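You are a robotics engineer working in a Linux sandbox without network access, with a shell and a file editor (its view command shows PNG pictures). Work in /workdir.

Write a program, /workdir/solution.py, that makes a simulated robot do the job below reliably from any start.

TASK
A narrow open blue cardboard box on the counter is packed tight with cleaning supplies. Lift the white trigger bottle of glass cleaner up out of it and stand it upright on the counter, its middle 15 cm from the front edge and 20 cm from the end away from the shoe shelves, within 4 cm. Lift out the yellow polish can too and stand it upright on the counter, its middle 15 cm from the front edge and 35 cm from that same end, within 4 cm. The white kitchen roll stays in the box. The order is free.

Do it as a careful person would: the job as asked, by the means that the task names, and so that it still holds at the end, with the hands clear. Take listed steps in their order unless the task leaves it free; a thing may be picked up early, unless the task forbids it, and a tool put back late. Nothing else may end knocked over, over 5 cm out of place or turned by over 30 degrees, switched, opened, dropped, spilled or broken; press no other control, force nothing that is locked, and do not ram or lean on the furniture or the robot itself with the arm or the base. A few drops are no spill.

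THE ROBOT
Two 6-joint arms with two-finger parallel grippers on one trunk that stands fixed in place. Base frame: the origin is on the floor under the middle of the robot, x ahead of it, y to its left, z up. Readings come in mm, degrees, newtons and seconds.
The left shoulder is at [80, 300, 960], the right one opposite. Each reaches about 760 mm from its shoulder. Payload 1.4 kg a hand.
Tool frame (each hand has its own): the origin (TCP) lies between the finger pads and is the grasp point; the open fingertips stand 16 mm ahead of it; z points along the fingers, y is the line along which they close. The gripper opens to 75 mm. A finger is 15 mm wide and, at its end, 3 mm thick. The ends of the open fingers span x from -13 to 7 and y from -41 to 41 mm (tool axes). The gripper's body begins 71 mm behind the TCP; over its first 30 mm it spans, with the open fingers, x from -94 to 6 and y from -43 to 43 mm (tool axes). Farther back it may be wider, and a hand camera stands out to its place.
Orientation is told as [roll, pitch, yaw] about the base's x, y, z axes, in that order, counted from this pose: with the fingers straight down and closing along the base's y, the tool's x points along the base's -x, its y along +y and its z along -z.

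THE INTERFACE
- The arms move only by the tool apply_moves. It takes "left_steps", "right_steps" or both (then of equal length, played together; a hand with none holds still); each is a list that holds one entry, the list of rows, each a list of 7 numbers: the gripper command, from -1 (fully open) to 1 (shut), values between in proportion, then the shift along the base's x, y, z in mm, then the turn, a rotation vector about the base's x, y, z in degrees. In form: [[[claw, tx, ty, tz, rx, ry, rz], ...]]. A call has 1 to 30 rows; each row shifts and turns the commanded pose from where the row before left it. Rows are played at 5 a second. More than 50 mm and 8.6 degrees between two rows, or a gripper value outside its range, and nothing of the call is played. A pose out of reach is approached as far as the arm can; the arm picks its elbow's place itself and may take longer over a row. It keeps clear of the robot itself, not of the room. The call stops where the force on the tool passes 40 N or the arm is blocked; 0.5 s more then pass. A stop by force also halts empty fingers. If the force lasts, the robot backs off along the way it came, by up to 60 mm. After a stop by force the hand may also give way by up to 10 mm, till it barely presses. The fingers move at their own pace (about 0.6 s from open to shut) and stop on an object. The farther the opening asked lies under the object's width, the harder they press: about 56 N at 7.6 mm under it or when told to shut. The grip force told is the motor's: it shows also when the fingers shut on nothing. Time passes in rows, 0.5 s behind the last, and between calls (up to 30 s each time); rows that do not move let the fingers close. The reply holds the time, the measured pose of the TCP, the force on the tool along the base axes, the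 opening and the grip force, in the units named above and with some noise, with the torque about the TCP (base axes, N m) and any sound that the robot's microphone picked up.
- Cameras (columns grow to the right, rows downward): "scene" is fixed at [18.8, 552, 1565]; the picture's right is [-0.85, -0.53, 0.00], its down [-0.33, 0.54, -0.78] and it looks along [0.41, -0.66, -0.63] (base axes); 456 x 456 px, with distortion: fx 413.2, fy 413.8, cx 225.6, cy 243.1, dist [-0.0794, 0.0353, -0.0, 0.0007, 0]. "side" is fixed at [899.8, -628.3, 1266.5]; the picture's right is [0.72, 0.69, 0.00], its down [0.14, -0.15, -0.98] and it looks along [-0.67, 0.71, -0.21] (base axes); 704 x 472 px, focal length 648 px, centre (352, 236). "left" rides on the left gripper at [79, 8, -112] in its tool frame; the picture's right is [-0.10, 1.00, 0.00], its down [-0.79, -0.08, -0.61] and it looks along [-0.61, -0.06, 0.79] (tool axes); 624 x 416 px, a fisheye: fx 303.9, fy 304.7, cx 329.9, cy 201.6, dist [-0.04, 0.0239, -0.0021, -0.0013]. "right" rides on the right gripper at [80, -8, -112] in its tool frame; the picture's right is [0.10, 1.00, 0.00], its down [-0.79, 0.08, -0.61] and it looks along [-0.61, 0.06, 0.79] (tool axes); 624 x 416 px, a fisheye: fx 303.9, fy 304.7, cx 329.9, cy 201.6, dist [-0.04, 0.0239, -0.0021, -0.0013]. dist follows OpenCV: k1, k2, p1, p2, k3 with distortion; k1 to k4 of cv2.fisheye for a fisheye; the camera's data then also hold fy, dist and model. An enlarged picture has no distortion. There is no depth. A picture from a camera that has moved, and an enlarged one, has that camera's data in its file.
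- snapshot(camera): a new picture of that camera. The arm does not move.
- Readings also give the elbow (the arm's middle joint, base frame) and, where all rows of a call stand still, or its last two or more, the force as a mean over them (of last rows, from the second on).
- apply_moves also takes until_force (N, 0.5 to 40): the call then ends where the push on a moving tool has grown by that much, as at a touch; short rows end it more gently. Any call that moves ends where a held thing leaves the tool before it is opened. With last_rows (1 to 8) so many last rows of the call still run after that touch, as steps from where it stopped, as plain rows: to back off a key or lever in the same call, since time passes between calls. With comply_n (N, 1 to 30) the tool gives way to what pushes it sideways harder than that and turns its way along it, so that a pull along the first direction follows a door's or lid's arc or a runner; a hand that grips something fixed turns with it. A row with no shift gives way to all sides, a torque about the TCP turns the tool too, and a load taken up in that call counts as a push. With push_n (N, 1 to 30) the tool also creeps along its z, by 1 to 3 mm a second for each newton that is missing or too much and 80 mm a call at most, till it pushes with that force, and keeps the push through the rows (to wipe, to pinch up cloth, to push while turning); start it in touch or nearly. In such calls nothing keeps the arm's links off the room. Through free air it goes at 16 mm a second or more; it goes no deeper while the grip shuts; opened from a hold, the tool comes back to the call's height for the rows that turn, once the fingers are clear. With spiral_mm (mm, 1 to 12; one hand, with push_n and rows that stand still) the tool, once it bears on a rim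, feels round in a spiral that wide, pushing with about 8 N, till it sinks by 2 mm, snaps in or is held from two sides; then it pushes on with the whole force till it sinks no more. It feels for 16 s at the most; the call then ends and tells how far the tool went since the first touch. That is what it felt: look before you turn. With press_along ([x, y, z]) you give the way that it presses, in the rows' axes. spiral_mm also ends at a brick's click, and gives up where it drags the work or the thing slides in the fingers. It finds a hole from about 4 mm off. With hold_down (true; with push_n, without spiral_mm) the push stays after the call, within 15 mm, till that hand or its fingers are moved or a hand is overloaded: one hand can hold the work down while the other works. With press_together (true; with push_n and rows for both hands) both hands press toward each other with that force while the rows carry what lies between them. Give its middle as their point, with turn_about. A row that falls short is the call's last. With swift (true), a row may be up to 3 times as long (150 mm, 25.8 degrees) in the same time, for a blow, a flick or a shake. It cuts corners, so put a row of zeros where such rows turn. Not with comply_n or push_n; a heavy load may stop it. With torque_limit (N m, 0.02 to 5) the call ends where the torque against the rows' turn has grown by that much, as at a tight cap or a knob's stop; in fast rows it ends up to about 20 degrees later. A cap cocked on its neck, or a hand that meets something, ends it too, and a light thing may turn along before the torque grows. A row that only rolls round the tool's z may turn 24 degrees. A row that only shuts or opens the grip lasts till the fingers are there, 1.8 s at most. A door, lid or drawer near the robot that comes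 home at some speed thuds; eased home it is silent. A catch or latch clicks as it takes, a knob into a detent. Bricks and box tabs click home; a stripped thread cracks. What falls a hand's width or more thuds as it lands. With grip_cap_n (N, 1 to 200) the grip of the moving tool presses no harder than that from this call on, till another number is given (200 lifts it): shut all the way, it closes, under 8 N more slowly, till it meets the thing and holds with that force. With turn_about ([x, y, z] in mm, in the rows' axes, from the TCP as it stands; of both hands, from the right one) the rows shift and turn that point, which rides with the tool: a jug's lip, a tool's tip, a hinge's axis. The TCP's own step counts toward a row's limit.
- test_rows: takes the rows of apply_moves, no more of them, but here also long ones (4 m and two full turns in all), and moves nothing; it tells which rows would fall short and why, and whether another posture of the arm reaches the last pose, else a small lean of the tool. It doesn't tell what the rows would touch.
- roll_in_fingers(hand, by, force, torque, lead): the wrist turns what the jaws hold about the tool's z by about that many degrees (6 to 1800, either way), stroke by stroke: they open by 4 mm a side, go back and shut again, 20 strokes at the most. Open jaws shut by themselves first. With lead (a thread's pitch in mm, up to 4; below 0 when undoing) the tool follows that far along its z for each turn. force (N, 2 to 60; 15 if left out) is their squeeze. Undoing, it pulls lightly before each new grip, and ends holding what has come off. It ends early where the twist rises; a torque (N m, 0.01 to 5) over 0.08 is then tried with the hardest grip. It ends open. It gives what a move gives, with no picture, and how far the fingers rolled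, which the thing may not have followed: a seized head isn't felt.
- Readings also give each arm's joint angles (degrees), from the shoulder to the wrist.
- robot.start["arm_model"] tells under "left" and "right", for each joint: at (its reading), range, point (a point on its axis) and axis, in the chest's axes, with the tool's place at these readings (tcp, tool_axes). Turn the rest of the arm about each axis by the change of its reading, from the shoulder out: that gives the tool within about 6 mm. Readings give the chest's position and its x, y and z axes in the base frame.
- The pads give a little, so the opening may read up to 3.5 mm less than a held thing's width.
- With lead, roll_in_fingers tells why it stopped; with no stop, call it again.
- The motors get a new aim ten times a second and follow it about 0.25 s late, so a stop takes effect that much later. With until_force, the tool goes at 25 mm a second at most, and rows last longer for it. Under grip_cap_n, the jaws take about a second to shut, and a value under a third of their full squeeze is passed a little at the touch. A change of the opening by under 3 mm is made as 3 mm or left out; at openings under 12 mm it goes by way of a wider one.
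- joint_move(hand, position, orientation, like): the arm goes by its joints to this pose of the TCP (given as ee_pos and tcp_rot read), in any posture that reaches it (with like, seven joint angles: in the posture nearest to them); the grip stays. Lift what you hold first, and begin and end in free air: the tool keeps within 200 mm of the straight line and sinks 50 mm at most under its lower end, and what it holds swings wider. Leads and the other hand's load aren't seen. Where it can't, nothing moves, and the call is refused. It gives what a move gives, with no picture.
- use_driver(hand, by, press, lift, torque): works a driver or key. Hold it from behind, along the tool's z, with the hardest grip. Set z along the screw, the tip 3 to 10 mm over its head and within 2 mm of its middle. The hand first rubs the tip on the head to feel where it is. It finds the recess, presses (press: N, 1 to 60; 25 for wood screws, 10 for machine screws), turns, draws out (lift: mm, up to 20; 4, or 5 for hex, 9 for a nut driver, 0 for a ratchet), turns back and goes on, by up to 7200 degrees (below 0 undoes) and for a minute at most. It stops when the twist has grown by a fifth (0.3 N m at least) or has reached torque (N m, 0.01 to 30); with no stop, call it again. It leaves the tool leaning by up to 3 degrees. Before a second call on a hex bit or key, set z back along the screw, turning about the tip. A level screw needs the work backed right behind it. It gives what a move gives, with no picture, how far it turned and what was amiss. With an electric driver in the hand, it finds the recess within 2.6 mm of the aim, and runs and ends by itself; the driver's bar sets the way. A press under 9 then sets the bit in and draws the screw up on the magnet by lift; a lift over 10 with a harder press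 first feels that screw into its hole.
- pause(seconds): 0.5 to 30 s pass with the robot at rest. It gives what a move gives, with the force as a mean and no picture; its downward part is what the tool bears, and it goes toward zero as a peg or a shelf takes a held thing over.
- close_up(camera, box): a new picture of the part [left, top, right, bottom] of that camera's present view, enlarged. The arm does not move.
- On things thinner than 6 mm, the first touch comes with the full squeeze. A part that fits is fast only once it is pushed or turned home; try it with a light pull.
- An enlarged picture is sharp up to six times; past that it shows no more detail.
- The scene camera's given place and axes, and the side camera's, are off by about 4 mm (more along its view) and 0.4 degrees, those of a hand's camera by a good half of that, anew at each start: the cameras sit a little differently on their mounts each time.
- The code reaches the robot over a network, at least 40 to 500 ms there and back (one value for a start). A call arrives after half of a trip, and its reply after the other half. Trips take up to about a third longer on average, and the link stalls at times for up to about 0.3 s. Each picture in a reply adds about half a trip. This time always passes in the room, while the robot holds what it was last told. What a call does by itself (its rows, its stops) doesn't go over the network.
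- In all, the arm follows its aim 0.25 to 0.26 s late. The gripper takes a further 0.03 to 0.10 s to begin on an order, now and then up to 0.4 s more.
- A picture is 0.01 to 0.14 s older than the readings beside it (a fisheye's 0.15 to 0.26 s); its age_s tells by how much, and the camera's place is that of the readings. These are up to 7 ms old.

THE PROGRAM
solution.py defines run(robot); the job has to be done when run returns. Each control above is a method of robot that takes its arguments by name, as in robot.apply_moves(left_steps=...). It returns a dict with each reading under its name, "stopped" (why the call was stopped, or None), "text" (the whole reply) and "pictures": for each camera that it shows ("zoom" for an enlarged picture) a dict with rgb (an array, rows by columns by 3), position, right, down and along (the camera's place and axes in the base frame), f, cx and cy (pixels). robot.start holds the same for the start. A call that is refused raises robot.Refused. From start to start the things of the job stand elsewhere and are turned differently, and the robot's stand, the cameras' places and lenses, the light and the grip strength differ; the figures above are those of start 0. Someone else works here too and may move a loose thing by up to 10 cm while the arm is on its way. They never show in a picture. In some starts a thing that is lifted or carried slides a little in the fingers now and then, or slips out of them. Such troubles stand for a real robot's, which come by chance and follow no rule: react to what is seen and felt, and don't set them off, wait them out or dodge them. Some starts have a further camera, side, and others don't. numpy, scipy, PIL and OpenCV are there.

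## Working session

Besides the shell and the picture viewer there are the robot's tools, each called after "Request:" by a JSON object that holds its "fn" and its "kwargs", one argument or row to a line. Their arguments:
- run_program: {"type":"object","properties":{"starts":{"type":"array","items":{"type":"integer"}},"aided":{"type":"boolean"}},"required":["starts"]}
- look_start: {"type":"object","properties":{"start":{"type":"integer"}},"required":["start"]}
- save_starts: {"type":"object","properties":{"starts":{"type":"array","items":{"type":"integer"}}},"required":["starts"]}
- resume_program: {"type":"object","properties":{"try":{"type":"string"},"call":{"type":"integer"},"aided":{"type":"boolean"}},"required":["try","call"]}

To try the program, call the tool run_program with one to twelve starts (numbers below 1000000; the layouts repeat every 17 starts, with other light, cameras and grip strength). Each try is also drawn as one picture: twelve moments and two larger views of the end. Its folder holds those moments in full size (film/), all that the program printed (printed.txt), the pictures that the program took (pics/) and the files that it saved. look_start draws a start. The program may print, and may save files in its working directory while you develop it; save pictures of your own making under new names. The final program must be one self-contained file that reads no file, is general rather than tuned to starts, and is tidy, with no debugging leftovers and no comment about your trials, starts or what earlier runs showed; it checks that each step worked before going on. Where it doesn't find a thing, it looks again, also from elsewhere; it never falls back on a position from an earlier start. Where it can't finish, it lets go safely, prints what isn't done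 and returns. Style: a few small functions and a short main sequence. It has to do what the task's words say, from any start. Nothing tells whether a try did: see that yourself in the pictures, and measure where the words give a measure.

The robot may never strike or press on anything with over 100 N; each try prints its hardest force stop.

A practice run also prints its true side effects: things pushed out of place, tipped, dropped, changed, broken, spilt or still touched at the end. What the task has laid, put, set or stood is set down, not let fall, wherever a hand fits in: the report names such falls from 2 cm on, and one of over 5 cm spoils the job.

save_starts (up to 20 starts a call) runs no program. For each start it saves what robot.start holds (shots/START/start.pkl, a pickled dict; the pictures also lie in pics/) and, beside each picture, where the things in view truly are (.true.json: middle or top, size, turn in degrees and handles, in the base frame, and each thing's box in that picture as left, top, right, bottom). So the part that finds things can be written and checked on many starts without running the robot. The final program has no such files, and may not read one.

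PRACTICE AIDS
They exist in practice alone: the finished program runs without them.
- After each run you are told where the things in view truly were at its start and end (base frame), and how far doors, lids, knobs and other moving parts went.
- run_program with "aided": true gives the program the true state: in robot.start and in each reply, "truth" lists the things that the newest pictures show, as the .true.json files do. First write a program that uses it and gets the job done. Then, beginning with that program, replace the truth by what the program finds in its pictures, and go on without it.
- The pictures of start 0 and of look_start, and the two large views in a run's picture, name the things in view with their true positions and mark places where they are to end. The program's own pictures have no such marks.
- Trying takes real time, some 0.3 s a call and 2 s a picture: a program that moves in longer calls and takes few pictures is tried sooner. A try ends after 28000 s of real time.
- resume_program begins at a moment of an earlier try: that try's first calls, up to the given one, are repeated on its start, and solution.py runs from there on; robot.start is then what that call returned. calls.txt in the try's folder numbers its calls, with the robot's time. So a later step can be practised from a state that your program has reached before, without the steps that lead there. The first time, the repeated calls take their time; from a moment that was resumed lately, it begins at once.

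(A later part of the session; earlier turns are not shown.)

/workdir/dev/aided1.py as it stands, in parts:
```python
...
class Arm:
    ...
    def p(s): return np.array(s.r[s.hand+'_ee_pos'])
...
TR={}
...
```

```bash
cd /workdir; cat dev/aided1.py; cat dev/show.py; cat dev/mont.py; nproc; free -g
```

```text
import numpy as np, cv2, pickle, json
from scipy.spatial.transform import Rotation as Rot
DOWN = np.diag([-1.0, 1.0, -1.0])
def rpy_to_R(rpy): return Rot.from_euler('xyz', rpy, degrees=True).as_matrix() @ DOWN
def tool_R(yaw, dip): return rpy_to_R([0, dip-90, yaw])
def project(c, P):
    d = np.atleast_2d(P) - c['position']
    x, y, z = d @ c['right'], d @ c['down'], d @ c['along']
    k = c.get('dist'); fy = c.get('fy', c['f'])
    if c.get('model') == 'fisheye':
        r = np.hypot(x, y); t = np.arctan2(r, z)
        s = t*(1+k[0]*t**2+k[1]*t**4+k[2]*t**6+k[3]*t**8)/np.maximum(r,1e-9)
    else:
        s = 1/z
        if k is not None:
            r2 = (x*x+y*y)/z**2; s = s*(1+k[0]*r2+k[1]*r2**2)
    return np.stack([c['cx']+c['f']*x*s, c['cy']+fy*y*s], -1)
LOG=[]
SIDE={'left':1,'right':-1}
def stretch(hand,p,R):
    w = np.asarray(p,float) - 44*R[:,0] - 166.3*R[:,2] - [60,300*SIDE[hand],960]
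    out = np.array([w[0],w[1],0])/np.hypot(w[0],w[1])
    link = np.array([R[:,2]@out, R[2,2]]); link/=np.linalg.norm(link)
    return np.linalg.norm(np.array([w@out-20,w[2]])-74*link)/516
def azim(hand,p): return np.degrees(np.arctan2(p[1]-300*SIDE[hand],p[0]-60))
class Arm:
    def __init__(s,robot,hand): s.robot,s.hand,s.r,s.grip=robot,hand,robot.start,-1.0
    @property
    def p(s): return np.array(s.r[s.hand+'_ee_pos'])
    @property
    def R(s): return rpy_to_R(s.r[s.hand+'_tcp_rot'])
    def play(s,rows,tag='',**kw):
        s.r=r=s.robot.apply_moves(**{s.hand+'_steps':[[[float(v) for v in x] for x in rows]]},**kw); h=s.hand
        print(f"{r['t']:5.1f} {h[0]} {tag:8s}",r[h+'_ee_pos'],r[h+'_tcp_rot'],'F',r[h+'_ft_force'],'w',r[h+'_grip_width'],r[h+'_grasp_force'],r['stopped'] or '',[l for l in r['text'].split('\n') if ':' not in l or 'sound' in l] or '')
        LOG.append((tag,h,r))
    def go(s,p,R=None,step=30,tag='',**kw):
        R=s.R if R is None else R
        d=np.asarray(p,float)-s.p; rv=Rot.from_matrix(R@s.R.T).as_rotvec(degrees=True)
        n=int(min(30,max(1,np.ceil(np.linalg.norm(d)/step),np.ceil(np.linalg.norm(rv)/6))))
        s.play([[s.grip,*(d/n),*(rv/n)]]*n,tag,**kw)
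    def settle(s,p,R,tag='',step=30,tol=2.5):
        s.go(p,R,step,tag)
        for i in range(2):
            if np.linalg.norm(s.p-p)<tol: break
            s.go(p,R,step,'  fix')
    def jaws(s,g,n=2):
        s.play([[v,0,0,0,0,0,0] for v in np.linspace(s.grip,g,n+1)[1:]]+[[g,0,0,0,0,0,0]],'jaws'); s.grip=g
    def look(s,tag):
        r=s.robot.snapshot(camera=s.hand); r['reading']=s.r; LOG.append(('snap '+tag,s.hand,r))
        T={t['name']:t for t in r['truth']}
        print('      look',tag,[(n[:9],T[n]['centre'],T[n]['yaw'],T[n]['tilt']) for n in (B,C) if n in T])
        TR.update(T); return T
B,C='glass cleaner bottle','furniture polish can'
TR={}
def grasp_of(n):
    t=TR[n]; c=np.array(t['centre'])
    if n==B: return np.array([c[0]+3,c[1],t['foot_top_z'][0]+251]), t['yaw'], 3
    return np.array([c[0],c[1],t['foot_top_z'][0]+131]), 0, 15
def pick(a,n):
    for d in (150,90,40,0):
        g,yaw,dip=grasp_of(n); f=np.array([np.cos(np.radians(yaw)),np.sin(np.radians(yaw)),0])
        a.settle(g-f*d,tool_R(yaw,dip),f'app{d}',step=30 if d>100 else 15)
        a.look(f'{n[:5]} app{d}')
    a.jaws(1,4); a.look(n[:5]+' held')
    return g,yaw,dip
def place(a,n,xy,z,yaw,dip):
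    R=tool_R(yaw,dip)
    a.settle([*xy,z+25],R,'carry',step=20); a.look(n[:5]+' over')
    for i in range(8):
        a.go(a.p+[0,0,-5],None,2.5,'down')
        if a.r['stopped']: break
        if a.p[2]<z+6: 
            k=locals().get('k',0)+1
            if k>=3: break
    a.look(n[:5]+' down')
    a.jaws(-1,6); a.look(n[:5]+' open')
    f=np.array([np.cos(np.radians(yaw)),np.sin(np.radians(yaw)),0])
    a.go(a.p-130*f,R,20,'back'); a.look(n[:5]+' away')
def home(a):
    y=-20*SIDE[a.hand]; f=np.array([np.cos(np.radians(y)),np.sin(np.radians(y)),0])
    a.go(np.array([60,300*SIDE[a.hand],1130])+235*f,tool_R(y,10),tag='home')
def run(robot):
    try: main(robot)
    finally: pickle.dump(LOG, open('log.pkl','wb'))
def main(robot):
    TR.update({t['name']:t for t in robot.start['truth']}); LOG.append(('start','',robot.start))
    L,Rr=Arm(robot,'left'),Arm(robot,'right')
    for a in (L,Rr):
        p=a.p; a.go([min(p[0]-20,280),p[1],max(p[2],1000)],tool_R(0,60),tag='unfold')
    home(L); L.look('survey')
    Rr.go([280,-330,1100],tool_R(0,65),tag='view'); Rr.look('corner far')
    top=TR['stock counter']['top']; F,E=top[0]-390,top[1]-1010
    for dx,dy,z,dip in ((20,60,1010,70),(30,30,940,60),(60,0,940,75)):
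        Rr.settle([F+dx,E+dy,z],tool_R(0,dip),'corner'); Rr.look('corner near')
    Rr.go([280,-330,1100],tool_R(0,65),tag='view'); home(Rr)
    for n,dy in ((B,200),(C,350)):
        goal=np.array([F+150,E+dy])
        g,yaw,dip=pick(L,n)
        L.settle(g+[0,0,115],tool_R(yaw,dip),'lift',step=12); L.look(n[:5]+' lifted')
        bx=TR['dune sandal box']['centre']
        L.settle([g[0],bx[1]-150-60,g[2]+115],tool_R(yaw,dip),'out',step=20); L.look(n[:5]+' out')
        z=g[2]-4
        az=azim('left',goal); st=stretch('left',[*goal,z+25],tool_R(az,dip)); print('stretch',st)
        if st<0.965:
            L.settle([g[0],bx[1]-150-70,z+25],tool_R(yaw,dip),'lower',step=20)
            place(L,n,goal,z,az,dip); home(L)
        else:
            place(L,n,[F+130,min(bx[1]-150-80,0)],z,0,dip); home(L); 
            g,yaw,dip=pick(Rr,n)
            Rr.settle(g+[0,0,25],tool_R(yaw,dip),'lift',step=10)
            place(Rr,n,goal,g[2],yaw,dip); home(Rr)
    print('goals',F+150,E+200,E+350)
import sys,pickle,numpy as np
sys.path.insert(0,'/workdir/dev')
from base import *
L=pickle.load(open(sys.argv[1]+'/log.pkl','rb')); t0,t1=float(sys.argv[2]),float(sys.argv[3]); t=0
for tag,h,r in L:
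    if tag=='start': continue
    if tag.startswith('snap'):
        if t0<=t<=t1: print('     ',[(x['name'][:2],[int(v) for v in x['centre']],int(x['yaw']),x['tilt']) for x in r.get('truth',[]) if x['name'] in('glass cleaner bottle','furniture polish can')])
        continue
    t=r['t']
    if t0<=t<=t1:
        R=rpy_to_R(r[h+'_tcp_rot']); z=R[:,2]
        print(f"{t:.1f} {h[0]} {tag.strip()}",*[f'{v:.0f}' for v in r[h+'_ee_pos']],f"yaw{np.degrees(np.arctan2(z[1],z[0])):.1f} dip{-np.degrees(np.arcsin(z[2])):.1f} roll{np.degrees(np.arcsin(R[2,1])):.1f} Fz{r[h+'_ft_force'][2]:.0f} w{r[h+'_grip_width']}",(r['stopped'] or '')[25:60])
import sys,pickle,cv2,numpy as np
# usage: mont.py scale cols run:tag[:k] ...
sc,cols=float(sys.argv[1]),int(sys.argv[2]); ims=[]
for a in sys.argv[3:]:
    p=a.split(':'); L=pickle.load(open('runs/'+p[0]+'/log.pkl','rb'))
    S=[r['pictures'][h]['rgb'][:,:,::-1] for t,h,r in L if t=='snap '+p[1]]
    im=cv2.resize(S[int(p[2]) if len(p)>2 else 0],None,fx=sc,fy=sc,interpolation=cv2.INTER_AREA); cv2.putText(im,a,(3,im.shape[0]-5),0,0.45,(0,255,0),1); ims.append(im)
while len(ims)%cols: ims.append(ims[0]*0)
cv2.imwrite('my/s.png',np.vstack([np.hstack(ims[i:i+cols]) for i in range(0,len(ims),cols)]))
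2
               total        used        free      shared  buff/cache   available
Mem:               3           0           3           0           0           3
Swap:              0           0           0
```

```bash
cd /workdir; python dev/mont.py 0.8 3 "009_start1:survey" "009_start1:glass app150" "009_start1:glass app90" "009_start1:glass app40" "009_start1:glass app0" "009_start1:glass held" "009_start1:furni app150" "009_start1:furni app40" "009_start1:furni held"; python - <<'E'
import pickle
L=pickle.load(open('/workdir/runs/009_start1/log.pkl','rb'))
print([t for t,h,r in L if t.startswith('snap')])
E
```

```text
['snap survey', 'snap glass app150', 'snap glass app90', 'snap glass app40', 'snap glass app0', 'snap glass held', 'snap up', 'snap up', 'snap up', 'snap up', 'snap up', 'snap up', 'snap down', 'snap away', 'snap furni app150', 'snap furni app90', 'snap furni app40', 'snap furni app0', 'snap furni held', 'snap up', 'snap up', 'snap up', 'snap up', 'snap up', 'snap up', 'snap up', 'snap down', 'snap away']
```

View /workdir/my/s.png

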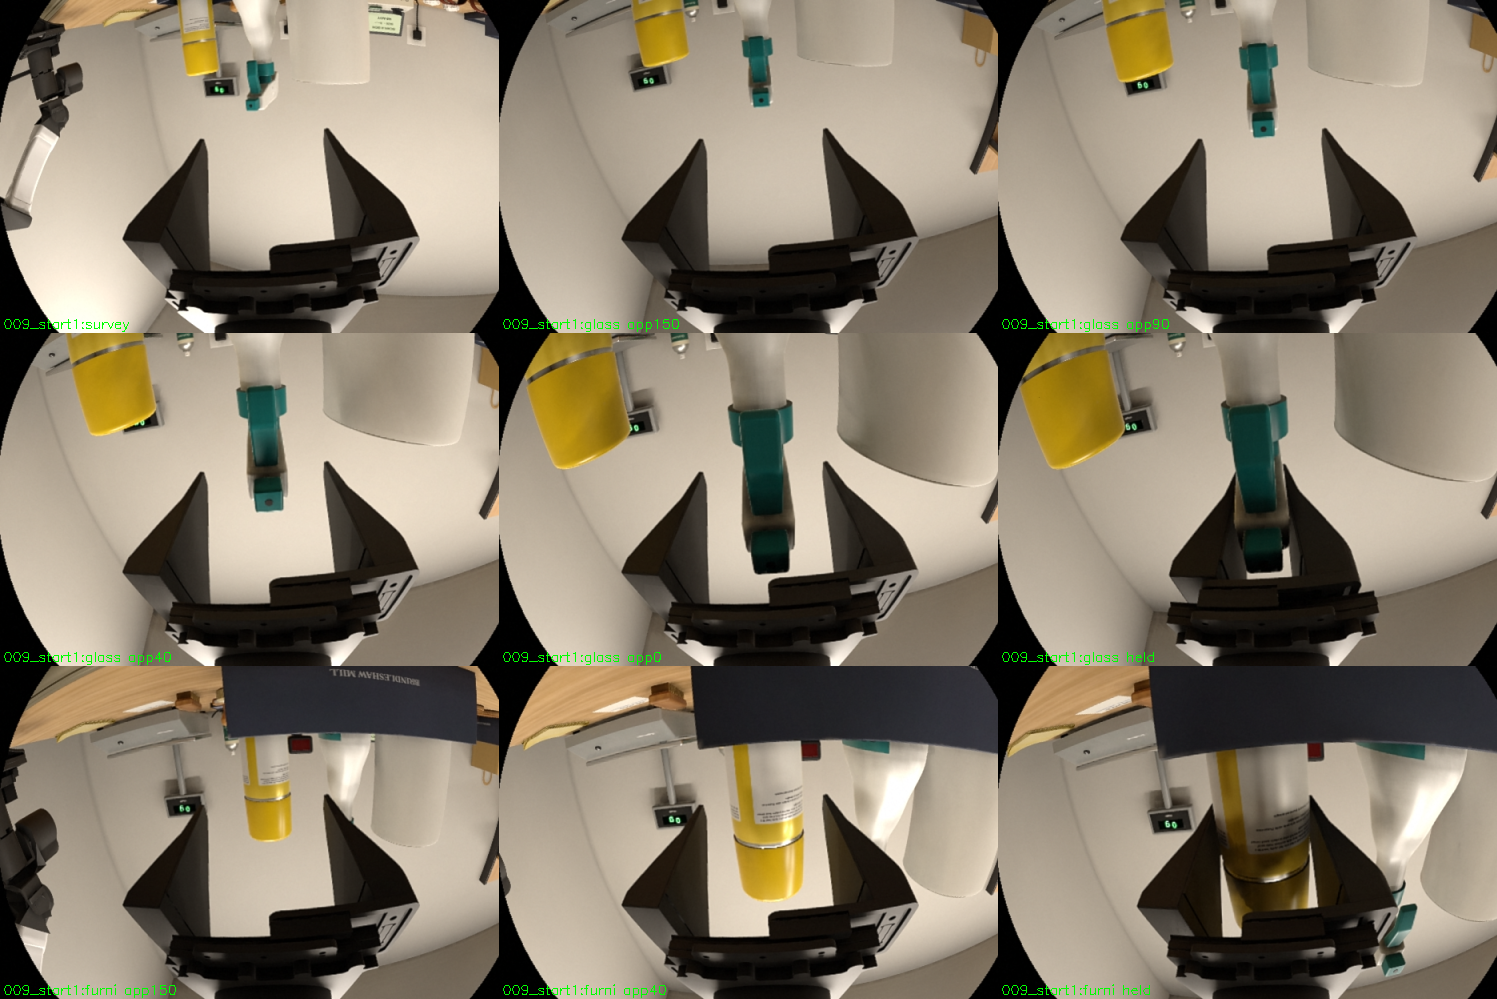

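View /workdir/start0/pics/000_scene.png

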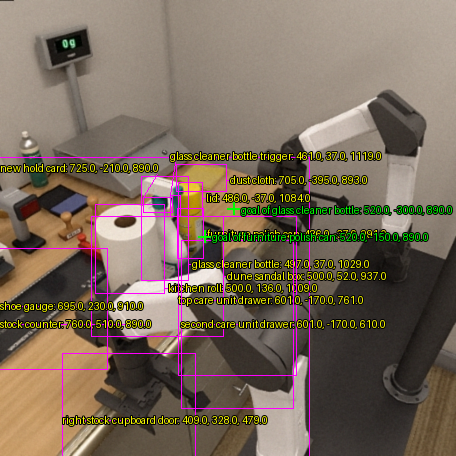

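View /workdir/start0/pics/000_side.png

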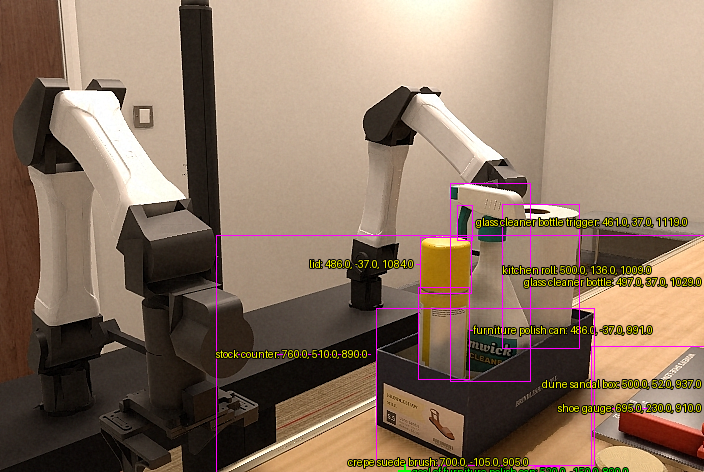

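```bash
cd /workdir; cat > dev/layouts.py <<'E'
import json,glob,pickle,numpy as np,sys
sys.path.insert(0,'dev')
for n in range(17):
    T={}
    for m in (n,n+17):
        for f in glob.glob(f'shots/{m}/pics/*.true.json'):
            d=json.load(open(f)); d=d if isinstance(d,list) else d.get('things',d)
            for t in d: T.setdefault(t['name'],t)
    b=T.get('glass cleaner bottle'); c=T.get('furniture polish can'); top=T['stock counter']['top']
    F,E=top[0]-390,top[1]-1010
    g=lambda t: np.array(t.get('centre',t.get('middle'))[:2])
    d=lambda p,s: (np.hypot(p[0]-60,p[1]-300*s), np.degrees(np.arctan2(p[1]-300*s,p[0]-60)))
    s=pickle.load(open(f'shots/{n}/start.pkl','rb'))
    print(n,'F,E',F,E,'bot',g(b),'can',g(c),'| L bot %.0f %.0f can %.0f %.0f gB %.0f %.0f gC %.0f %.0f'%(*d(g(b),1),*d(g(c),1),*d([F+150,E+200],1),*d([F+150,E+350],1)),'| R bot %.0f %.0f can %.0f %.0f gB %.0f %.0f gC %.0f %.0f'%(*d(g(b),-1),*d(g(c),-1),*d([F+150,E+200],-1),*d([F+150,E+350],-1)),np.round(s['left_ee_pos']),np.round(s['right_ee_pos']))
E
python dev/layouts.py
```

```text
0 F,E 370.0 -500.0 bot [497.  37.] can [486. -37.] | L bot 510 -31 can 543 -38 gB 756 -53 gC 644 -44 | R bot 552 38 can 501 32 gB 460 0 gC 484 18 [308. 302. 885.] [ 307. -303.  884.]
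1 F,E 370.0 -500.0 bot [497. 142.] can [493.  39.] | L bot 465 -20 can 506 -31 gB 756 -53 gC 644 -44 | R bot 622 45 can 550 38 gB 460 0 gC 484 18 [306. 302. 885.] [ 307. -301.  885.]
2 F,E 370.0 -450.0 bot [497. 171.] can [483.  93.] | L bot 456 -16 can 471 -26 gB 717 -50 gC 610 -41 | R bot 643 47 can 577 43 gB 463 6 gC 502 23 [292. 378. 885.] [ 307. -298.  884.]
3 F,E 370.0 -500.0 bot [497. 159.] can [472.  59.] | L bot 459 -18 can 477 -30 gB 756 -53 gC 644 -44 | R bot 634 46 can 546 41 gB 460 0 gC 484 18 [293. 378. 885.] [ 307. -302.  885.]
4 F,E 320.0 -450.0 bot [448. 251.] can [461. 171.] | L bot 391 -7 can 421 -18 gB 686 -53 gC 573 -44 | R bot 674 55 can 619 50 gB 413 7 gC 456 26 [ 237.  463. 1035.] [ 301. -244.  884.]
5 F,E 370.0 -450.0 bot [498. 320.] can [517. 223.] | L bot 438 3 can 463 -10 gB 717 -50 gC 610 -41 | R bot 759 55 can 695 49 gB 463 6 gC 502 23 [306. 298. 885.] [ 306. -300.  884.]
6 F,E 370.0 -500.0 bot [498. 264.] can [526. 171.] | L bot 439 -5 can 484 -15 gB 756 -53 gC 644 -44 | R bot 714 52 can 663 45 gB 460 0 gC 484 18 [307. 297. 890.] [ 303. -300.  884.]
7 F,E 370.0 -450.0 bot [498. 257.] can [519. 180.] | L bot 440 -6 can 474 -15 gB 717 -50 gC 610 -41 | R bot 709 52 can 664 46 gB 463 6 gC 502 23 [298. 246. 886.] [ 306. -300.  884.]
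8 F,E 470.0 -350.0 bot [562. 235.] can [583. 136.] | L bot 506 -7 can 548 -17 gB 718 -39 gC 635 -28 | R bot 734 47 can 681 40 gB 580 15 gC 635 28 [306. 302. 886.] [ 394. -299.  885.]
9 F,E 370.0 -400.0 bot [438. 185.] can [428.  98.] | L bot 395 -17 can 420 -29 gB 679 -47 gC 578 -37 | R bot 615 52 can 542 47 gB 471 12 gC 524 29 [ 245.  467. 1034.] [ 307. -302.  884.]
10 F,E 470.0 -450.0 bot [597. 182.] can [571.  98.] | L bot 550 -12 can 549 -22 gB 785 -44 gC 688 -36 | R bot 722 42 can 648 38 gB 562 5 gC 595 20 [306. 302. 886.] [ 400. -300.  886.]
11 F,E 470.0 -450.0 bot [597. 182.] can [579.  81.] | L bot 550 -12 can 563 -23 gB 785 -44 gC 688 -36 | R bot 722 42 can 644 36 gB 562 5 gC 595 20 [397. 300. 885.] [ 397. -297.  884.]
12 F,E 470.0 -450.0 bot [598. 257.] can [625. 178.] | L bot 540 -5 can 578 -12 gB 785 -44 gC 688 -36 | R bot 774 46 can 740 40 gB 562 5 gC 595 20 [397. 302. 886.] [ 398. -302.  884.]
13 F,E 320.0 -500.0 bot [447. 252.] can [428. 160.] | L bot 390 -7 can 394 -21 gB 727 -56 gC 609 -48 | R bot 674 55 can 589 51 gB 410 0 gC 437 20 [ 238.  461. 1034.] [ 301. -244.  885.]
14 F,E 370.0 -350.0 bot [542. 235.] can [548. 144.] | L bot 486 -8 can 512 -18 gB 644 -44 gC 549 -33 | R bot 720 48 can 660 42 gB 484 18 gC 549 33 [307. 298. 885.] [ 303. -299.  884.]
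15 F,E 320.0 -400.0 bot [448. 156.] can [463.  64.] | L bot 414 -20 can 467 -30 gB 647 -51 gC 539 -40 | R bot 599 50 can 543 42 gB 422 14 gC 480 31 [ 236.  463. 1035.] [ 299. -244.  884.]
16 F,E 370.0 -450.0 bot [498. 255.] can [513. 164.] | L bot 440 -6 can 473 -17 gB 717 -50 gC 610 -41 | R bot 707 52 can 648 46 gB 463 6 gC 502 23 [302. 246. 884.] [ 307. -299.  884.]
```

```bash
cd /workdir; python - <<'E'
import pickle,cv2,numpy as np
s=pickle.load(open('shots/0/start.pkl','rb'))
for j in s['arm_model']['left']['joints'] if 'joints' in s['arm_model']['left'] else [s['arm_model']['left']]: print(j)
ims=[]
for run,tag in (('009_start1','glass app40'),('009_start5','glass app40'),('009_start9','glass app90'),('009_start29','glass app150'),('009_start1','furni app40'),('009_start5','furni app90'),('009_start9','furni app150'),('009_start29','furni app40')):
    L=pickle.load(open(f'runs/{run}/log.pkl','rb'))
    S=[r['pictures'][h]['rgb'][:,:,::-1] for t,h,r in L if t=='snap '+tag]
    if not S: continue
    im=S[0][::-1,::-1][110:416,205:385]
    ims.append(cv2.resize(im,None,fx=2,fy=2,interpolation=cv2.INTER_CUBIC))
while len(ims)<8: ims.append(ims[0]*0)
cv2.imwrite('my/s.png',np.vstack([np.hstack(ims[:4]),np.hstack(ims[4:])]))
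E
```

```text
{'at': [-0.19, 7.87, 0.0, 118.2, 53.46, 90.22, -0.19], 'range': [[-148.0, 173.0], [-88.0, 118.0], [0.0, 0.0], [2.0, 175.0], [-88.0, 88.0], [2.0, 178.0], [-118.0, 118.0]], 'point': [[60.0, 300.0, -40.9], [80.0, 300.0, 0.0], [80.0, 300.0, 0.0], [116.1, 300.2, 261.5], [349.5, 300.9, 165.8], [389.6, 301.1, 92.1], [350.4, 301.1, 56.5]], 'axis': [[0.0, 0.0, -1.0], [-0.0033, 1.0, 0.0], [0.0, 0.0, 0.0], [-0.0033, 1.0, 0.0], [-0.0033, 1.0, 0.0], [1.0, 0.0033, 0.0084], [-0.0083, -0.0039, 1.0]], 'slides': [False, False, False, False, False, False, False], 'tcp': [307.5, 301.6, -74.9], 'tool_axes': [[-1.0, 0.0, -0.0083], [-0.0001, 1.0, 0.0039], [0.0083, 0.0039, -1.0]]}
```

View /workdir/my/s.png

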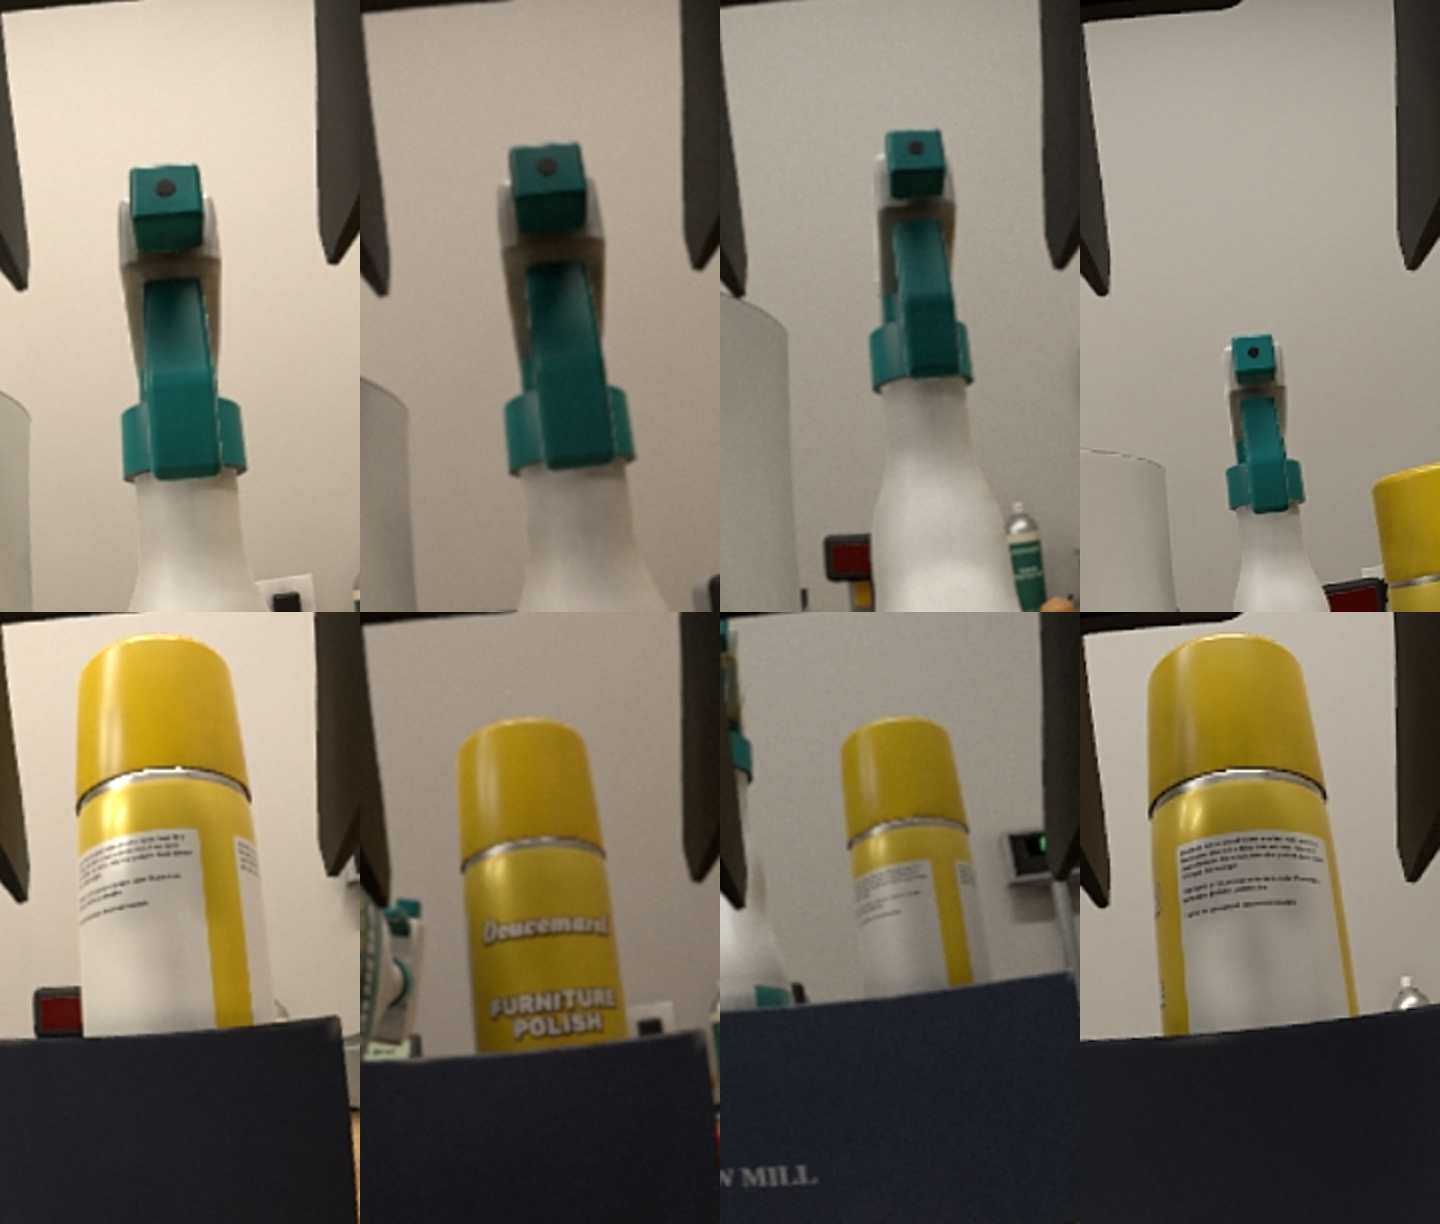

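```bash
cd /workdir; cat > dev/see.py <<'E'
import numpy as np, cv2
from scipy.optimize import minimize
from scipy.spatial.transform import Rotation as Rot
COUNTER_Z = 890.0
UP = np.array([0.0, 0.0, 1.0])

def unit(v): return v / np.linalg.norm(v, axis=-1, keepdims=True)

def project(cam, points):
    d = points - cam["position"]
    x, y, z = d @ cam["right"], d @ cam["down"], d @ cam["along"]
    k = cam.get("dist")
    if cam.get("model") == "fisheye":
        r = np.maximum(np.hypot(x, y), 1e-9)
        t = np.arctan2(r, z)
        s = t * np.polyval([k[3], k[2], k[1], k[0], 1], t * t) / r
    else:
        s = 1 / np.maximum(z, 1e-3)
        if k is not None:
            s = s * np.polyval([k[1], k[0], 1], (x * x + y * y) * s * s)
    return np.stack([cam["cx"] + cam["f"] * x * s, cam["cy"] + cam.get("fy", cam["f"]) * y * s], -1)

def ray(cam, pixel):
    u = (pixel[0] - cam["cx"]) / cam["f"]; v = (pixel[1] - cam["cy"]) / cam.get("fy", cam["f"])
    r = t = max(np.hypot(u, v), 1e-9)
    k = cam["dist"]
    for _ in range(5):
        t = r / np.polyval([k[3], k[2], k[1], k[0], 1], t * t)
    return np.sin(t) / r * (u * np.array(cam["right"]) + v * np.array(cam["down"])) + np.cos(t) * np.array(cam["along"])

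def balanced(cam):
    rgb = cam["rgb"].astype(np.float32)
    flat = rgb[::4, ::4].reshape(-1, 3)
    level = flat.mean(1)
    white = np.median(flat[(level > np.percentile(level, 50)) & (flat.max(1) < 254)], axis=0)
    return rgb * (white.mean() / white)

def teal(rgb):
    r, g, b = rgb.transpose(2, 0, 1)
    return np.clip(((g + b) / 2 - r - abs(g - b) / 2) / (g + r + 20) * 3.3, 0, 1)

def yellow(rgb):
    r, g, b = rgb.transpose(2, 0, 1)
    return np.clip((g - b - np.maximum(0, abs(r - g) - 0.25 * g) * 2) / (g + 15) * 2 - 0.3, 0, 1)

def drum(*rings):
    a = np.linspace(0, 2 * np.pi, 24, endpoint=False)
    return np.array([[r * np.cos(t), r * np.sin(t), z] for r, z in rings for t in a])

def slab(half_width, *corners):
    return np.array([[x, y, z] for x, z in corners for y in (-half_width, half_width)], float)

def bottle_parts(q=None):
    return [(drum((16.5, 210), (16.5, 227)), 1), (drum((11, 227), (11, 242)), 1),
            (slab(7, (-47, 203), (-42, 203), (-34, 242), (-41, 242)), 1),
            (slab(8, (-58, 253), (-44, 253), (-44, 268), (-58, 268)), 1)]

def can_parts(q=None):
    return [(drum((28, 164), (26.5, 216)), 1)]
E
python - <<'E'
import sys; sys.path.insert(0,'/workdir/dev')
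from see import *
import pickle
ims=[]
for run,tag in (('009_start1','survey'),('009_start5','glass app0'),('009_start9','furni app150'),('009_start29','furni held'),('009_start5','furni app150'),('006_start12','survey')):
    L=pickle.load(open(f'/workdir/runs/{run}/log.pkl','rb'))
    S=[r['pictures'][h] for t,h,r in L if t=='snap '+tag]
    c=S[0]; b=balanced(c)
    m=np.dstack([teal(b),yellow(b)*0.8+teal(b)*0.2,yellow(b)])*255
    ims.append(np.hstack([np.clip(b,0,255)[:,:,::-1],m]).astype(np.uint8))
im=np.vstack([np.hstack(ims[i:i+2]) for i in (0,2,4)])
cv2.imwrite('/workdir/my/s.png',cv2.resize(im,None,fx=0.65,fy=0.65,interpolation=cv2.INTER_AREA))
print({k:(v if k!='rgb' else 0) for k,v in c.items()})
E
```

```text
{'position': array([ 160.2,  269.3, 1070.7]), 'right': array([0.3587, 0.9291, 0.0892]), 'down': array([-0.4467,  0.0871,  0.8904]), 'along': array([ 0.8196, -0.3593,  0.4463]), 'f': 303.9, 'cx': 329.9, 'cy': 201.6, 'fy': 304.7, 'dist': array([-0.04  ,  0.0239, -0.0021, -0.0013]), 'model': 'fisheye', 'age_s': 0.257, 'rgb': 0}
```

View /workdir/my/s.png

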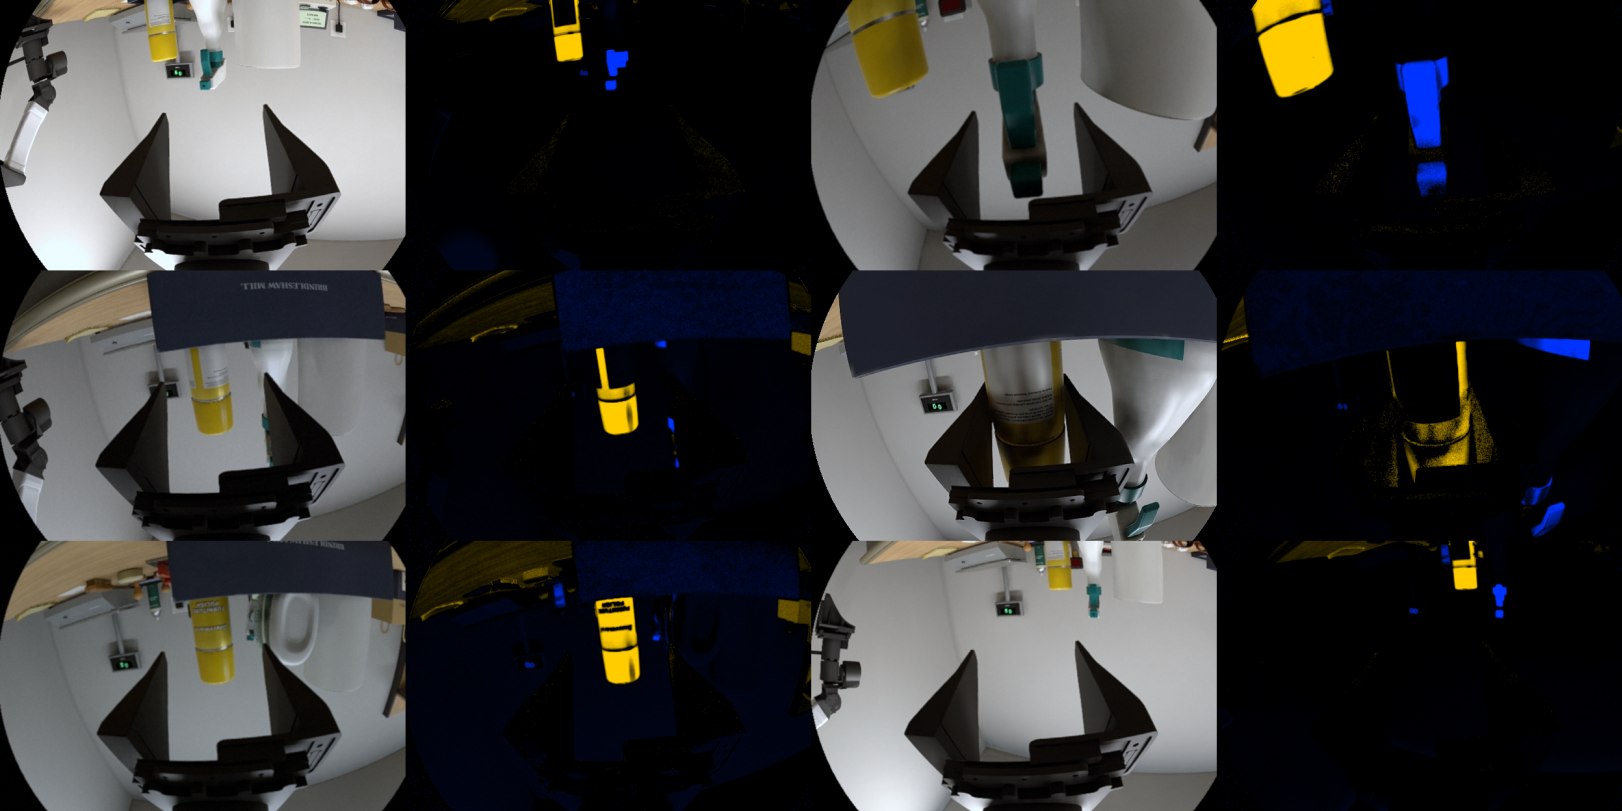

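```bash
cd /workdir; python - <<'E'
s=open('dev/see.py').read()
s=s[:s.index('def bottle_parts')]
s+='''
def bottle_parts(q=(16.5,210,227,7,-47,-42,203,-34,-41,242,8,-58,-44,253,268)):
    r,z0,z1,w,xa,xb,za,xc,xd,zb,wn,n0,n1,nz0,nz1=q
    return dict(coloured=[drum((r, z0), (r, z1)), slab(w, (xa, za), (xb, za), (xc, zb), (xd, zb)), slab(wn, (n0, nz0), (n1, nz0), (n1, nz1), (n0, nz1))],
                maybe=[drum((11, 227), (11, 242))])

def can_parts(q=(28,164,26.5,216,28.5,147,160)):
    r0,z0,r1,z1,r,za,zb=q
    return dict(coloured=[drum((r0, z0), (r1, z1)), drum((r, za), (r, zb))], maybe=[drum((r,90),(r,z0))], seam=[])
BOTTLE=dict(name='glass cleaner bottle',colour=teal,top=(58,268),**bottle_parts())
CAN=dict(name='furniture polish can',colour=yellow,top=(26,216),**can_parts())
FINE=3
def heading(yaw): return np.array([np.cos(np.radians(yaw)), np.sin(np.radians(yaw)), 0.0])
class View:
    def __init__(s,cam,thing):
        s.cam,s.thing=cam,thing
        rgb=balanced(cam); s.mask=thing['colour'](rgb)
        lit=np.clip((cv2.blur(rgb.max(2),(3,3))-30)/25,0,1)
        s.hit=cv2.resize(s.mask,None,fx=FINE,fy=FINE); s.miss=cv2.resize((1-s.mask)*lit,None,fx=FINE,fy=FINE)
    def draw(s,pose):
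        turn=Rot.from_euler('xyz',[*(pose[4:] if len(pose)>4 else (0,0)),pose[3]],degrees=True).as_matrix()
        parts=[(p,1) for p in s.thing['maybe']]+[(p,2) for p in s.thing['coloured']]
        out=[(project(s.cam,(p-220*UP)@turn.T+pose[:3]+220*UP)+0.5)*FINE-0.5 for p,_ in parts]
        allp=np.vstack(out); size=s.hit.shape[::-1]
        lo=np.clip(allp.min(0)-20,0,np.array(size)-2).astype(int); hi=np.clip(allp.max(0)+20,lo+2,size).astype(int)
        canvas=np.zeros((hi-lo)[::-1],np.uint8)
        for o,(_,v) in zip(out,parts):
            cv2.fillConvexPoly(canvas,cv2.convexHull(((o-lo)*16).astype(np.int32)),v,shift=4)
        return canvas,np.s_[lo[1]:hi[1],lo[0]:hi[0]]
    def score(s,pose):
        canvas,box=s.draw(pose)
        return float(s.hit[box][canvas>0].sum()-s.miss[box][canvas>1].sum())
    def quality(s,pose):
        canvas,box=s.draw(pose); hit,miss=s.hit[box],s.miss[box]
        halo=(cv2.dilate(canvas,np.ones((31,31)))>0)&(canvas==0)
        good=hit[canvas>1].sum()
        return good/(good+miss[canvas>1].sum()+hit[halo].sum()+0.2*((canvas>1).sum()-good)+1)
    def refine(s,pose):
        pose=np.array(pose,float)
        along=unit(pose[:3]+220*UP-s.cam['position']); side=unit(np.cross(along,UP))
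        basis=np.eye(len(pose))*8; basis[:3,:3]=[3*side,3*np.cross(side,along),15*along]
        if s.thing['colour'] is yellow: basis=np.delete(basis,3,0)
        for _ in range(2):
            n=len(basis)
            res=minimize(lambda v:-s.score(pose+v@basis),np.zeros(n),method='Nelder-Mead',options=dict(initial_simplex=np.vstack([np.zeros(n),np.eye(n)]),xatol=0.03,fatol=5,maxfev=250))
            pose=pose+res.x@basis
        return pose
    def guesses(s):
        n,labels,stats,_=cv2.connectedComponentsWithStats((s.mask>0.5).astype(np.uint8))
        for i in 1+np.argsort(-stats[1:,4])[:8]:
            if stats[i,4]<25: break
            rows,cols=np.nonzero(labels==i); top=rows>=rows.max()-3
            d=ray(s.cam,(cols[top].mean(),rows.max()))
            ahead,height=s.thing['top']; az=np.degrees(np.arctan2(d[1],d[0])); c=[]
            for dist in np.geomspace(110,700,16):
                for turn in (0,-20,20,-40,40) if s.thing['colour'] is teal else (0,):
                    foot=s.cam['position']+dist*d+ahead*heading(az+turn)-height*UP
                    if abs(foot[2]-COUNTER_Z)<70: c.append(np.append(foot,az+turn))
            if c: yield max(c,key=s.score)
def locate(cam,thing,guess=None):
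    v=View(cam,thing)
    c=sorted(list(v.guesses())+([guess] if guess is not None else []),key=v.quality)[-2:]
    if not c: return None,0
    best=max([v.refine(p) for p in c],key=v.quality)
    return best,v.quality(best)
'''
open('dev/see.py','w').write(s)
E
cat > dev/ev.py <<'E'
import sys,time,pickle; sys.path.insert(0,'/workdir/dev')
from see import *
def tp(t,th):
    a=np.radians(t['yaw']); c=np.array(t['centre'])
    return np.array([c[0]+(3*np.cos(a) if th is BOTTLE else 0),c[1]+(3*np.sin(a) if th is BOTTLE else 0),t['foot_top_z'][0],t['yaw']])
if __name__=='__main__':
  for run in sys.argv[1:]:
    L=pickle.load(open(f'runs/{run}/log.pkl','rb')); TR={}
    for t,h,r in L:
        if r.get('truth'): TR.update({x['name']:x for x in r['truth']})
        if not t.startswith('snap'): continue
        for th,k in ((BOTTLE,'glass'),(CAN,'furni')):
            if t=='snap survey' or t.startswith('snap '+k+' app') or t=='snap '+k+' held':
                c=r['pictures'][h]; t0=time.time(); T=tp(TR[th['name']],th)
                p,q=locate(c,th, T+[8,5,-8,0] if t[-4:] in('app0','held') else None)
                print(run[4:],t[5:],k,'d%.0f'%np.linalg.norm(T[:3]+220*UP-c['position']),None if p is None else np.round((p-T)[:4 if th is BOTTLE else 3],1),'q%.2f'%q,'%.1fs'%(time.time()-t0))
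E
python dev/ev.py 009_start1 009_start29 009_start5 009_start9 006_start12 005_start3
```

```text
start1 survey glass d363 [ 10.9 -11.8  -8.5  -2.1] q0.80 0.2s
start1 survey furni d406 [ 10.4 -15.1 -11.2] q0.85 0.1s
start1 glass app150 glass d268 [12.2 -4.2 -2.4 -0.7] q0.81 0.1s
start1 glass app90 glass d210 [12.7 -1.  -1.3 -0.5] q0.84 0.1s
start1 glass app40 glass d162 [13.5  0.4  0.1 -0.4] q0.85 0.2s
start1 glass app0 glass d123 [15.1  1.6  5.6 -0.4] q0.86 0.3s
start1 glass held glass d121 [14.   2.1  4.8 -0.2] q0.86 0.2s
start1 furni app150 furni d310 [34.4 -4.5  6.2] q0.73 0.1s
start1 furni app90 furni d258 [62.8 -8.1 27. ] q0.73 0.1s
start1 furni app40 furni d218 [ 69.5 -10.6  42.9] q0.78 0.1s
start1 furni app0 furni d187 [16.   1.3 31.9] q0.66 0.2s
start1 furni held furni d187 [418.4 -92.3  32.9] q0.66 0.2s
start29 survey glass d444 [  6.6  -4.8 -13.1  -0.5] q0.81 0.1s
start29 survey furni d476 [ 26.9 -10.  -13.1] q0.86 0.1s
start29 glass app150 glass d268 [11.4 -1.2 -2.2 -0.7] q0.83 0.2s
start29 glass app90 glass d213 [11.  -0.1 -1.2 -0.8] q0.85 0.2s
start29 glass app40 glass d163 [11.6  0.5  0.9 -0.6] q0.86 0.2s
start29 glass app0 glass d123 [11.6 -1.2  5.1 -0.4] q0.86 0.3s
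start29 glass held glass d123 [ 9.8 -1.1  4.3 -0.2] q0.86 0.3s
start29 furni app150 furni d311 [31.8  0.6  7.5] q0.75 0.1s
start29 furni app90 furni d258 [40.2  2.  17.1] q0.72 0.2s
start29 furni app40 furni d215 [65.9 -7.1 44.6] q0.77 0.1s
start29 furni app0 furni d187 [-9.4  7.7 59.2] q0.29 0.3s
start29 furni held furni d187 [18.2  1.9 33.7] q0.41 0.2s
start5 survey glass d343 [ 14.8 -10.7  -9.3  -1.7] q0.77 0.2s
start5 survey furni d358 [ 14.8 -15.3 -12. ] q0.87 0.0s
start5 glass app150 glass d269 [ 9.2 -8.2 -5.1 -1.9] q0.82 0.2s
start5 glass app90 glass d208 [ 7.4 -6.7 -3.6 -2.3] q0.84 0.2s
start5 glass app40 glass d161 [ 9.3 -4.3 -0.4 -2.2] q0.84 0.2s
start5 glass app0 glass d124 [ 9.1 -2.   3.1 -1.9] q0.85 0.3s
start5 glass held glass d123 [ 9.2 -0.8  2.6 -1.7] q0.86 0.3s
start5 furni app150 furni d311 [16.7 -8.2 -4.4] q0.81 0.1s
start5 furni app90 furni d256 [16.9 -3.7 -0.8] q0.79 0.1s
start5 furni app40 furni d219 [17.2 -1.3  4. ] q0.72 0.2s
start5 furni app0 furni d186 [11.7  1.2  6.1] q0.56 0.3s
start5 furni held furni d187 [10.1  0.4  7.4] q0.44 0.4s
start9 survey glass d289 [18.  -1.9 52.5  5.5] q0.80 0.2s
start9 survey furni d314 [ 4.1  2.  37.6] q0.80 0.1s
start9 glass app150 glass d270 [ -2.3 -11.3  33.5   0.8] q0.83 0.2s
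start9 glass app90 glass d209 [ 0.  -8.  42.3  2.5] q0.82 0.2s
start9 glass app40 glass d163 [ 3.6 -5.8 45.3  3.2] q0.69 0.2s
start9 glass app0 glass d129 [-2.3 -6.1 45.3  0.4] q0.80 0.2s
start9 glass held glass d129 [-32.8  -6.4  32.   -8.9] q0.65 0.2s
start9 furni app150 furni d310 [ 13.7 -17.5  36.8] q0.69 0.1s
start9 furni app90 furni d259 [ 49.6 -27.1  79.5] q0.73 0.1s
start9 furni app40 furni d216 [-11.9 -12.   60.9] q0.64 0.1s
start9 furni app0 furni d190 [165.9 -93.8 111.9] q0.49 0.2s
start9 furni held furni d189 [ 0.8 -7.8 45.6] q0.20 0.2s
start12 survey glass d443 [  8.3  -3.  -13.2  -0.8] q0.77 0.2s
start12 survey furni d476 [ 23.3  -8.2 -14.7] q0.86 0.1s
start12 glass app150 glass d267 [ 6.9 -0.9 -7.8 -0.9] q0.82 0.2s
start12 glass app90 glass d213 [ 6.2 -0.4 -5.6 -1. ] q0.83 0.2s
start12 glass app40 glass d161 [ 6.9  0.2 -3.4 -0.9] q0.85 0.3s
start12 glass app0 glass d122 [ 5.7  1.2 -0.9 -0.9] q0.86 0.3s
start12 glass held glass d121 [ 4.2  0.7 -1.6 -0.3] q0.87 0.2s
start12 glass app150 glass d326 [ 0.7  2.3 13.1  0.9] q0.79 0.2s
start12 glass app90 glass d326 [-0.2  2.  12.9  1.1] q0.79 0.2s
start12 glass app40 glass d326 [ 0.9  2.5 13.2  1.3] q0.79 0.2s
start12 glass app0 glass d326 [ 1.7  2.5 13.2  0.7] q0.79 0.2s
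start12 glass held glass d326 [ 1.9  2.6 13.4  1.2] q0.80 0.2s
start12 furni app150 furni d311 [27.  -0.2  5.6] q0.77 0.2s
start12 furni app90 furni d258 [31.7  2.1 13.9] q0.73 0.2s
start12 furni app40 furni d217 [54.9 -6.8 38.5] q0.76 0.2s
start12 furni app0 furni d188 [-40.6  12.8  42.3] q0.09 0.3s
start12 furni held furni d187 [12.   1.2 31.6] q0.40 0.2sTraceback (most recent call last):
  File "/workdir/dev/ev.py", line 9, in <module>
    for t,h,r in L:
        ^^^^^
ValueError: not enough values to unpack (expected 3, got 2)
```

```bash
cd /workdir; cat > dev/ov.py <<'E'
import sys; sys.path.insert(0,'/workdir/dev')
from see import *
def overlay(c,th,pose,size=(330,450)):
    v=View(c,th); canvas,box=v.draw(pose)
    big=cv2.resize(c['rgb'][:,:,::-1],None,fx=FINE,fy=FINE,interpolation=cv2.INTER_CUBIC)
    full=np.zeros(big.shape[:2],np.uint8); full[box]=canvas
    for lvl,col in ((0,(255,0,0)),(1,(0,0,255))):
        cs,_=cv2.findContours((full>lvl).astype(np.uint8),cv2.RETR_LIST,cv2.CHAIN_APPROX_NONE); cv2.drawContours(big,cs,-1,col,1)
    ys,xs=np.nonzero(full>1)
    if not len(ys): return np.zeros((size[1],size[0],3),np.uint8)
    cx,cy=(xs.min()+xs.max())/2,(ys.min()+ys.max())/2; s=max((ys.max()-ys.min())*1.35/size[1],(xs.max()-xs.min())*1.35/size[0])
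    M=np.array([[-s,0,cx+s*size[0]/2],[0,-s,cy+s*size[1]/2]])
    return cv2.warpAffine(big,M,size,flags=cv2.WARP_INVERSE_MAP|cv2.INTER_LINEAR)
def sheet(ims,cols,path='/workdir/my/s.png'):
    ims=list(ims)
    while len(ims)%cols: ims.append(ims[0]*0)
    cv2.imwrite(path,np.vstack([np.hstack(ims[i:i+cols]) for i in range(0,len(ims),cols)]))
E
python - <<'E'
import sys,pickle; sys.path.insert(0,'/workdir/dev')
from ov import *; from ev import tp
ims=[]
for run,tag,th in (('009_start5','furni app150',CAN),('009_start5','furni app40',CAN),('009_start1','furni app90',CAN),('009_start1','furni app40',CAN),('009_start1','survey',CAN),('009_start1','glass app40',BOTTLE),('009_start1','survey',BOTTLE),('009_start9','glass app90',BOTTLE),('009_start9','glass app0',BOTTLE),('009_start5','glass app0',BOTTLE)):
    L=pickle.load(open(f'/workdir/runs/{run}/log.pkl','rb'))
    r,h=[(r,h) for t,h,r in L if t=='snap '+tag][0]; c=r['pictures'][h]
    T=tp([x for x in r['truth'] if x['name']==th['name']][0],th)
    p,q=locate(c,th,T+[8,0,0,0]); ims.append(overlay(c,th,p))
sheet(ims,5)
E
```

```text
(no output)
```

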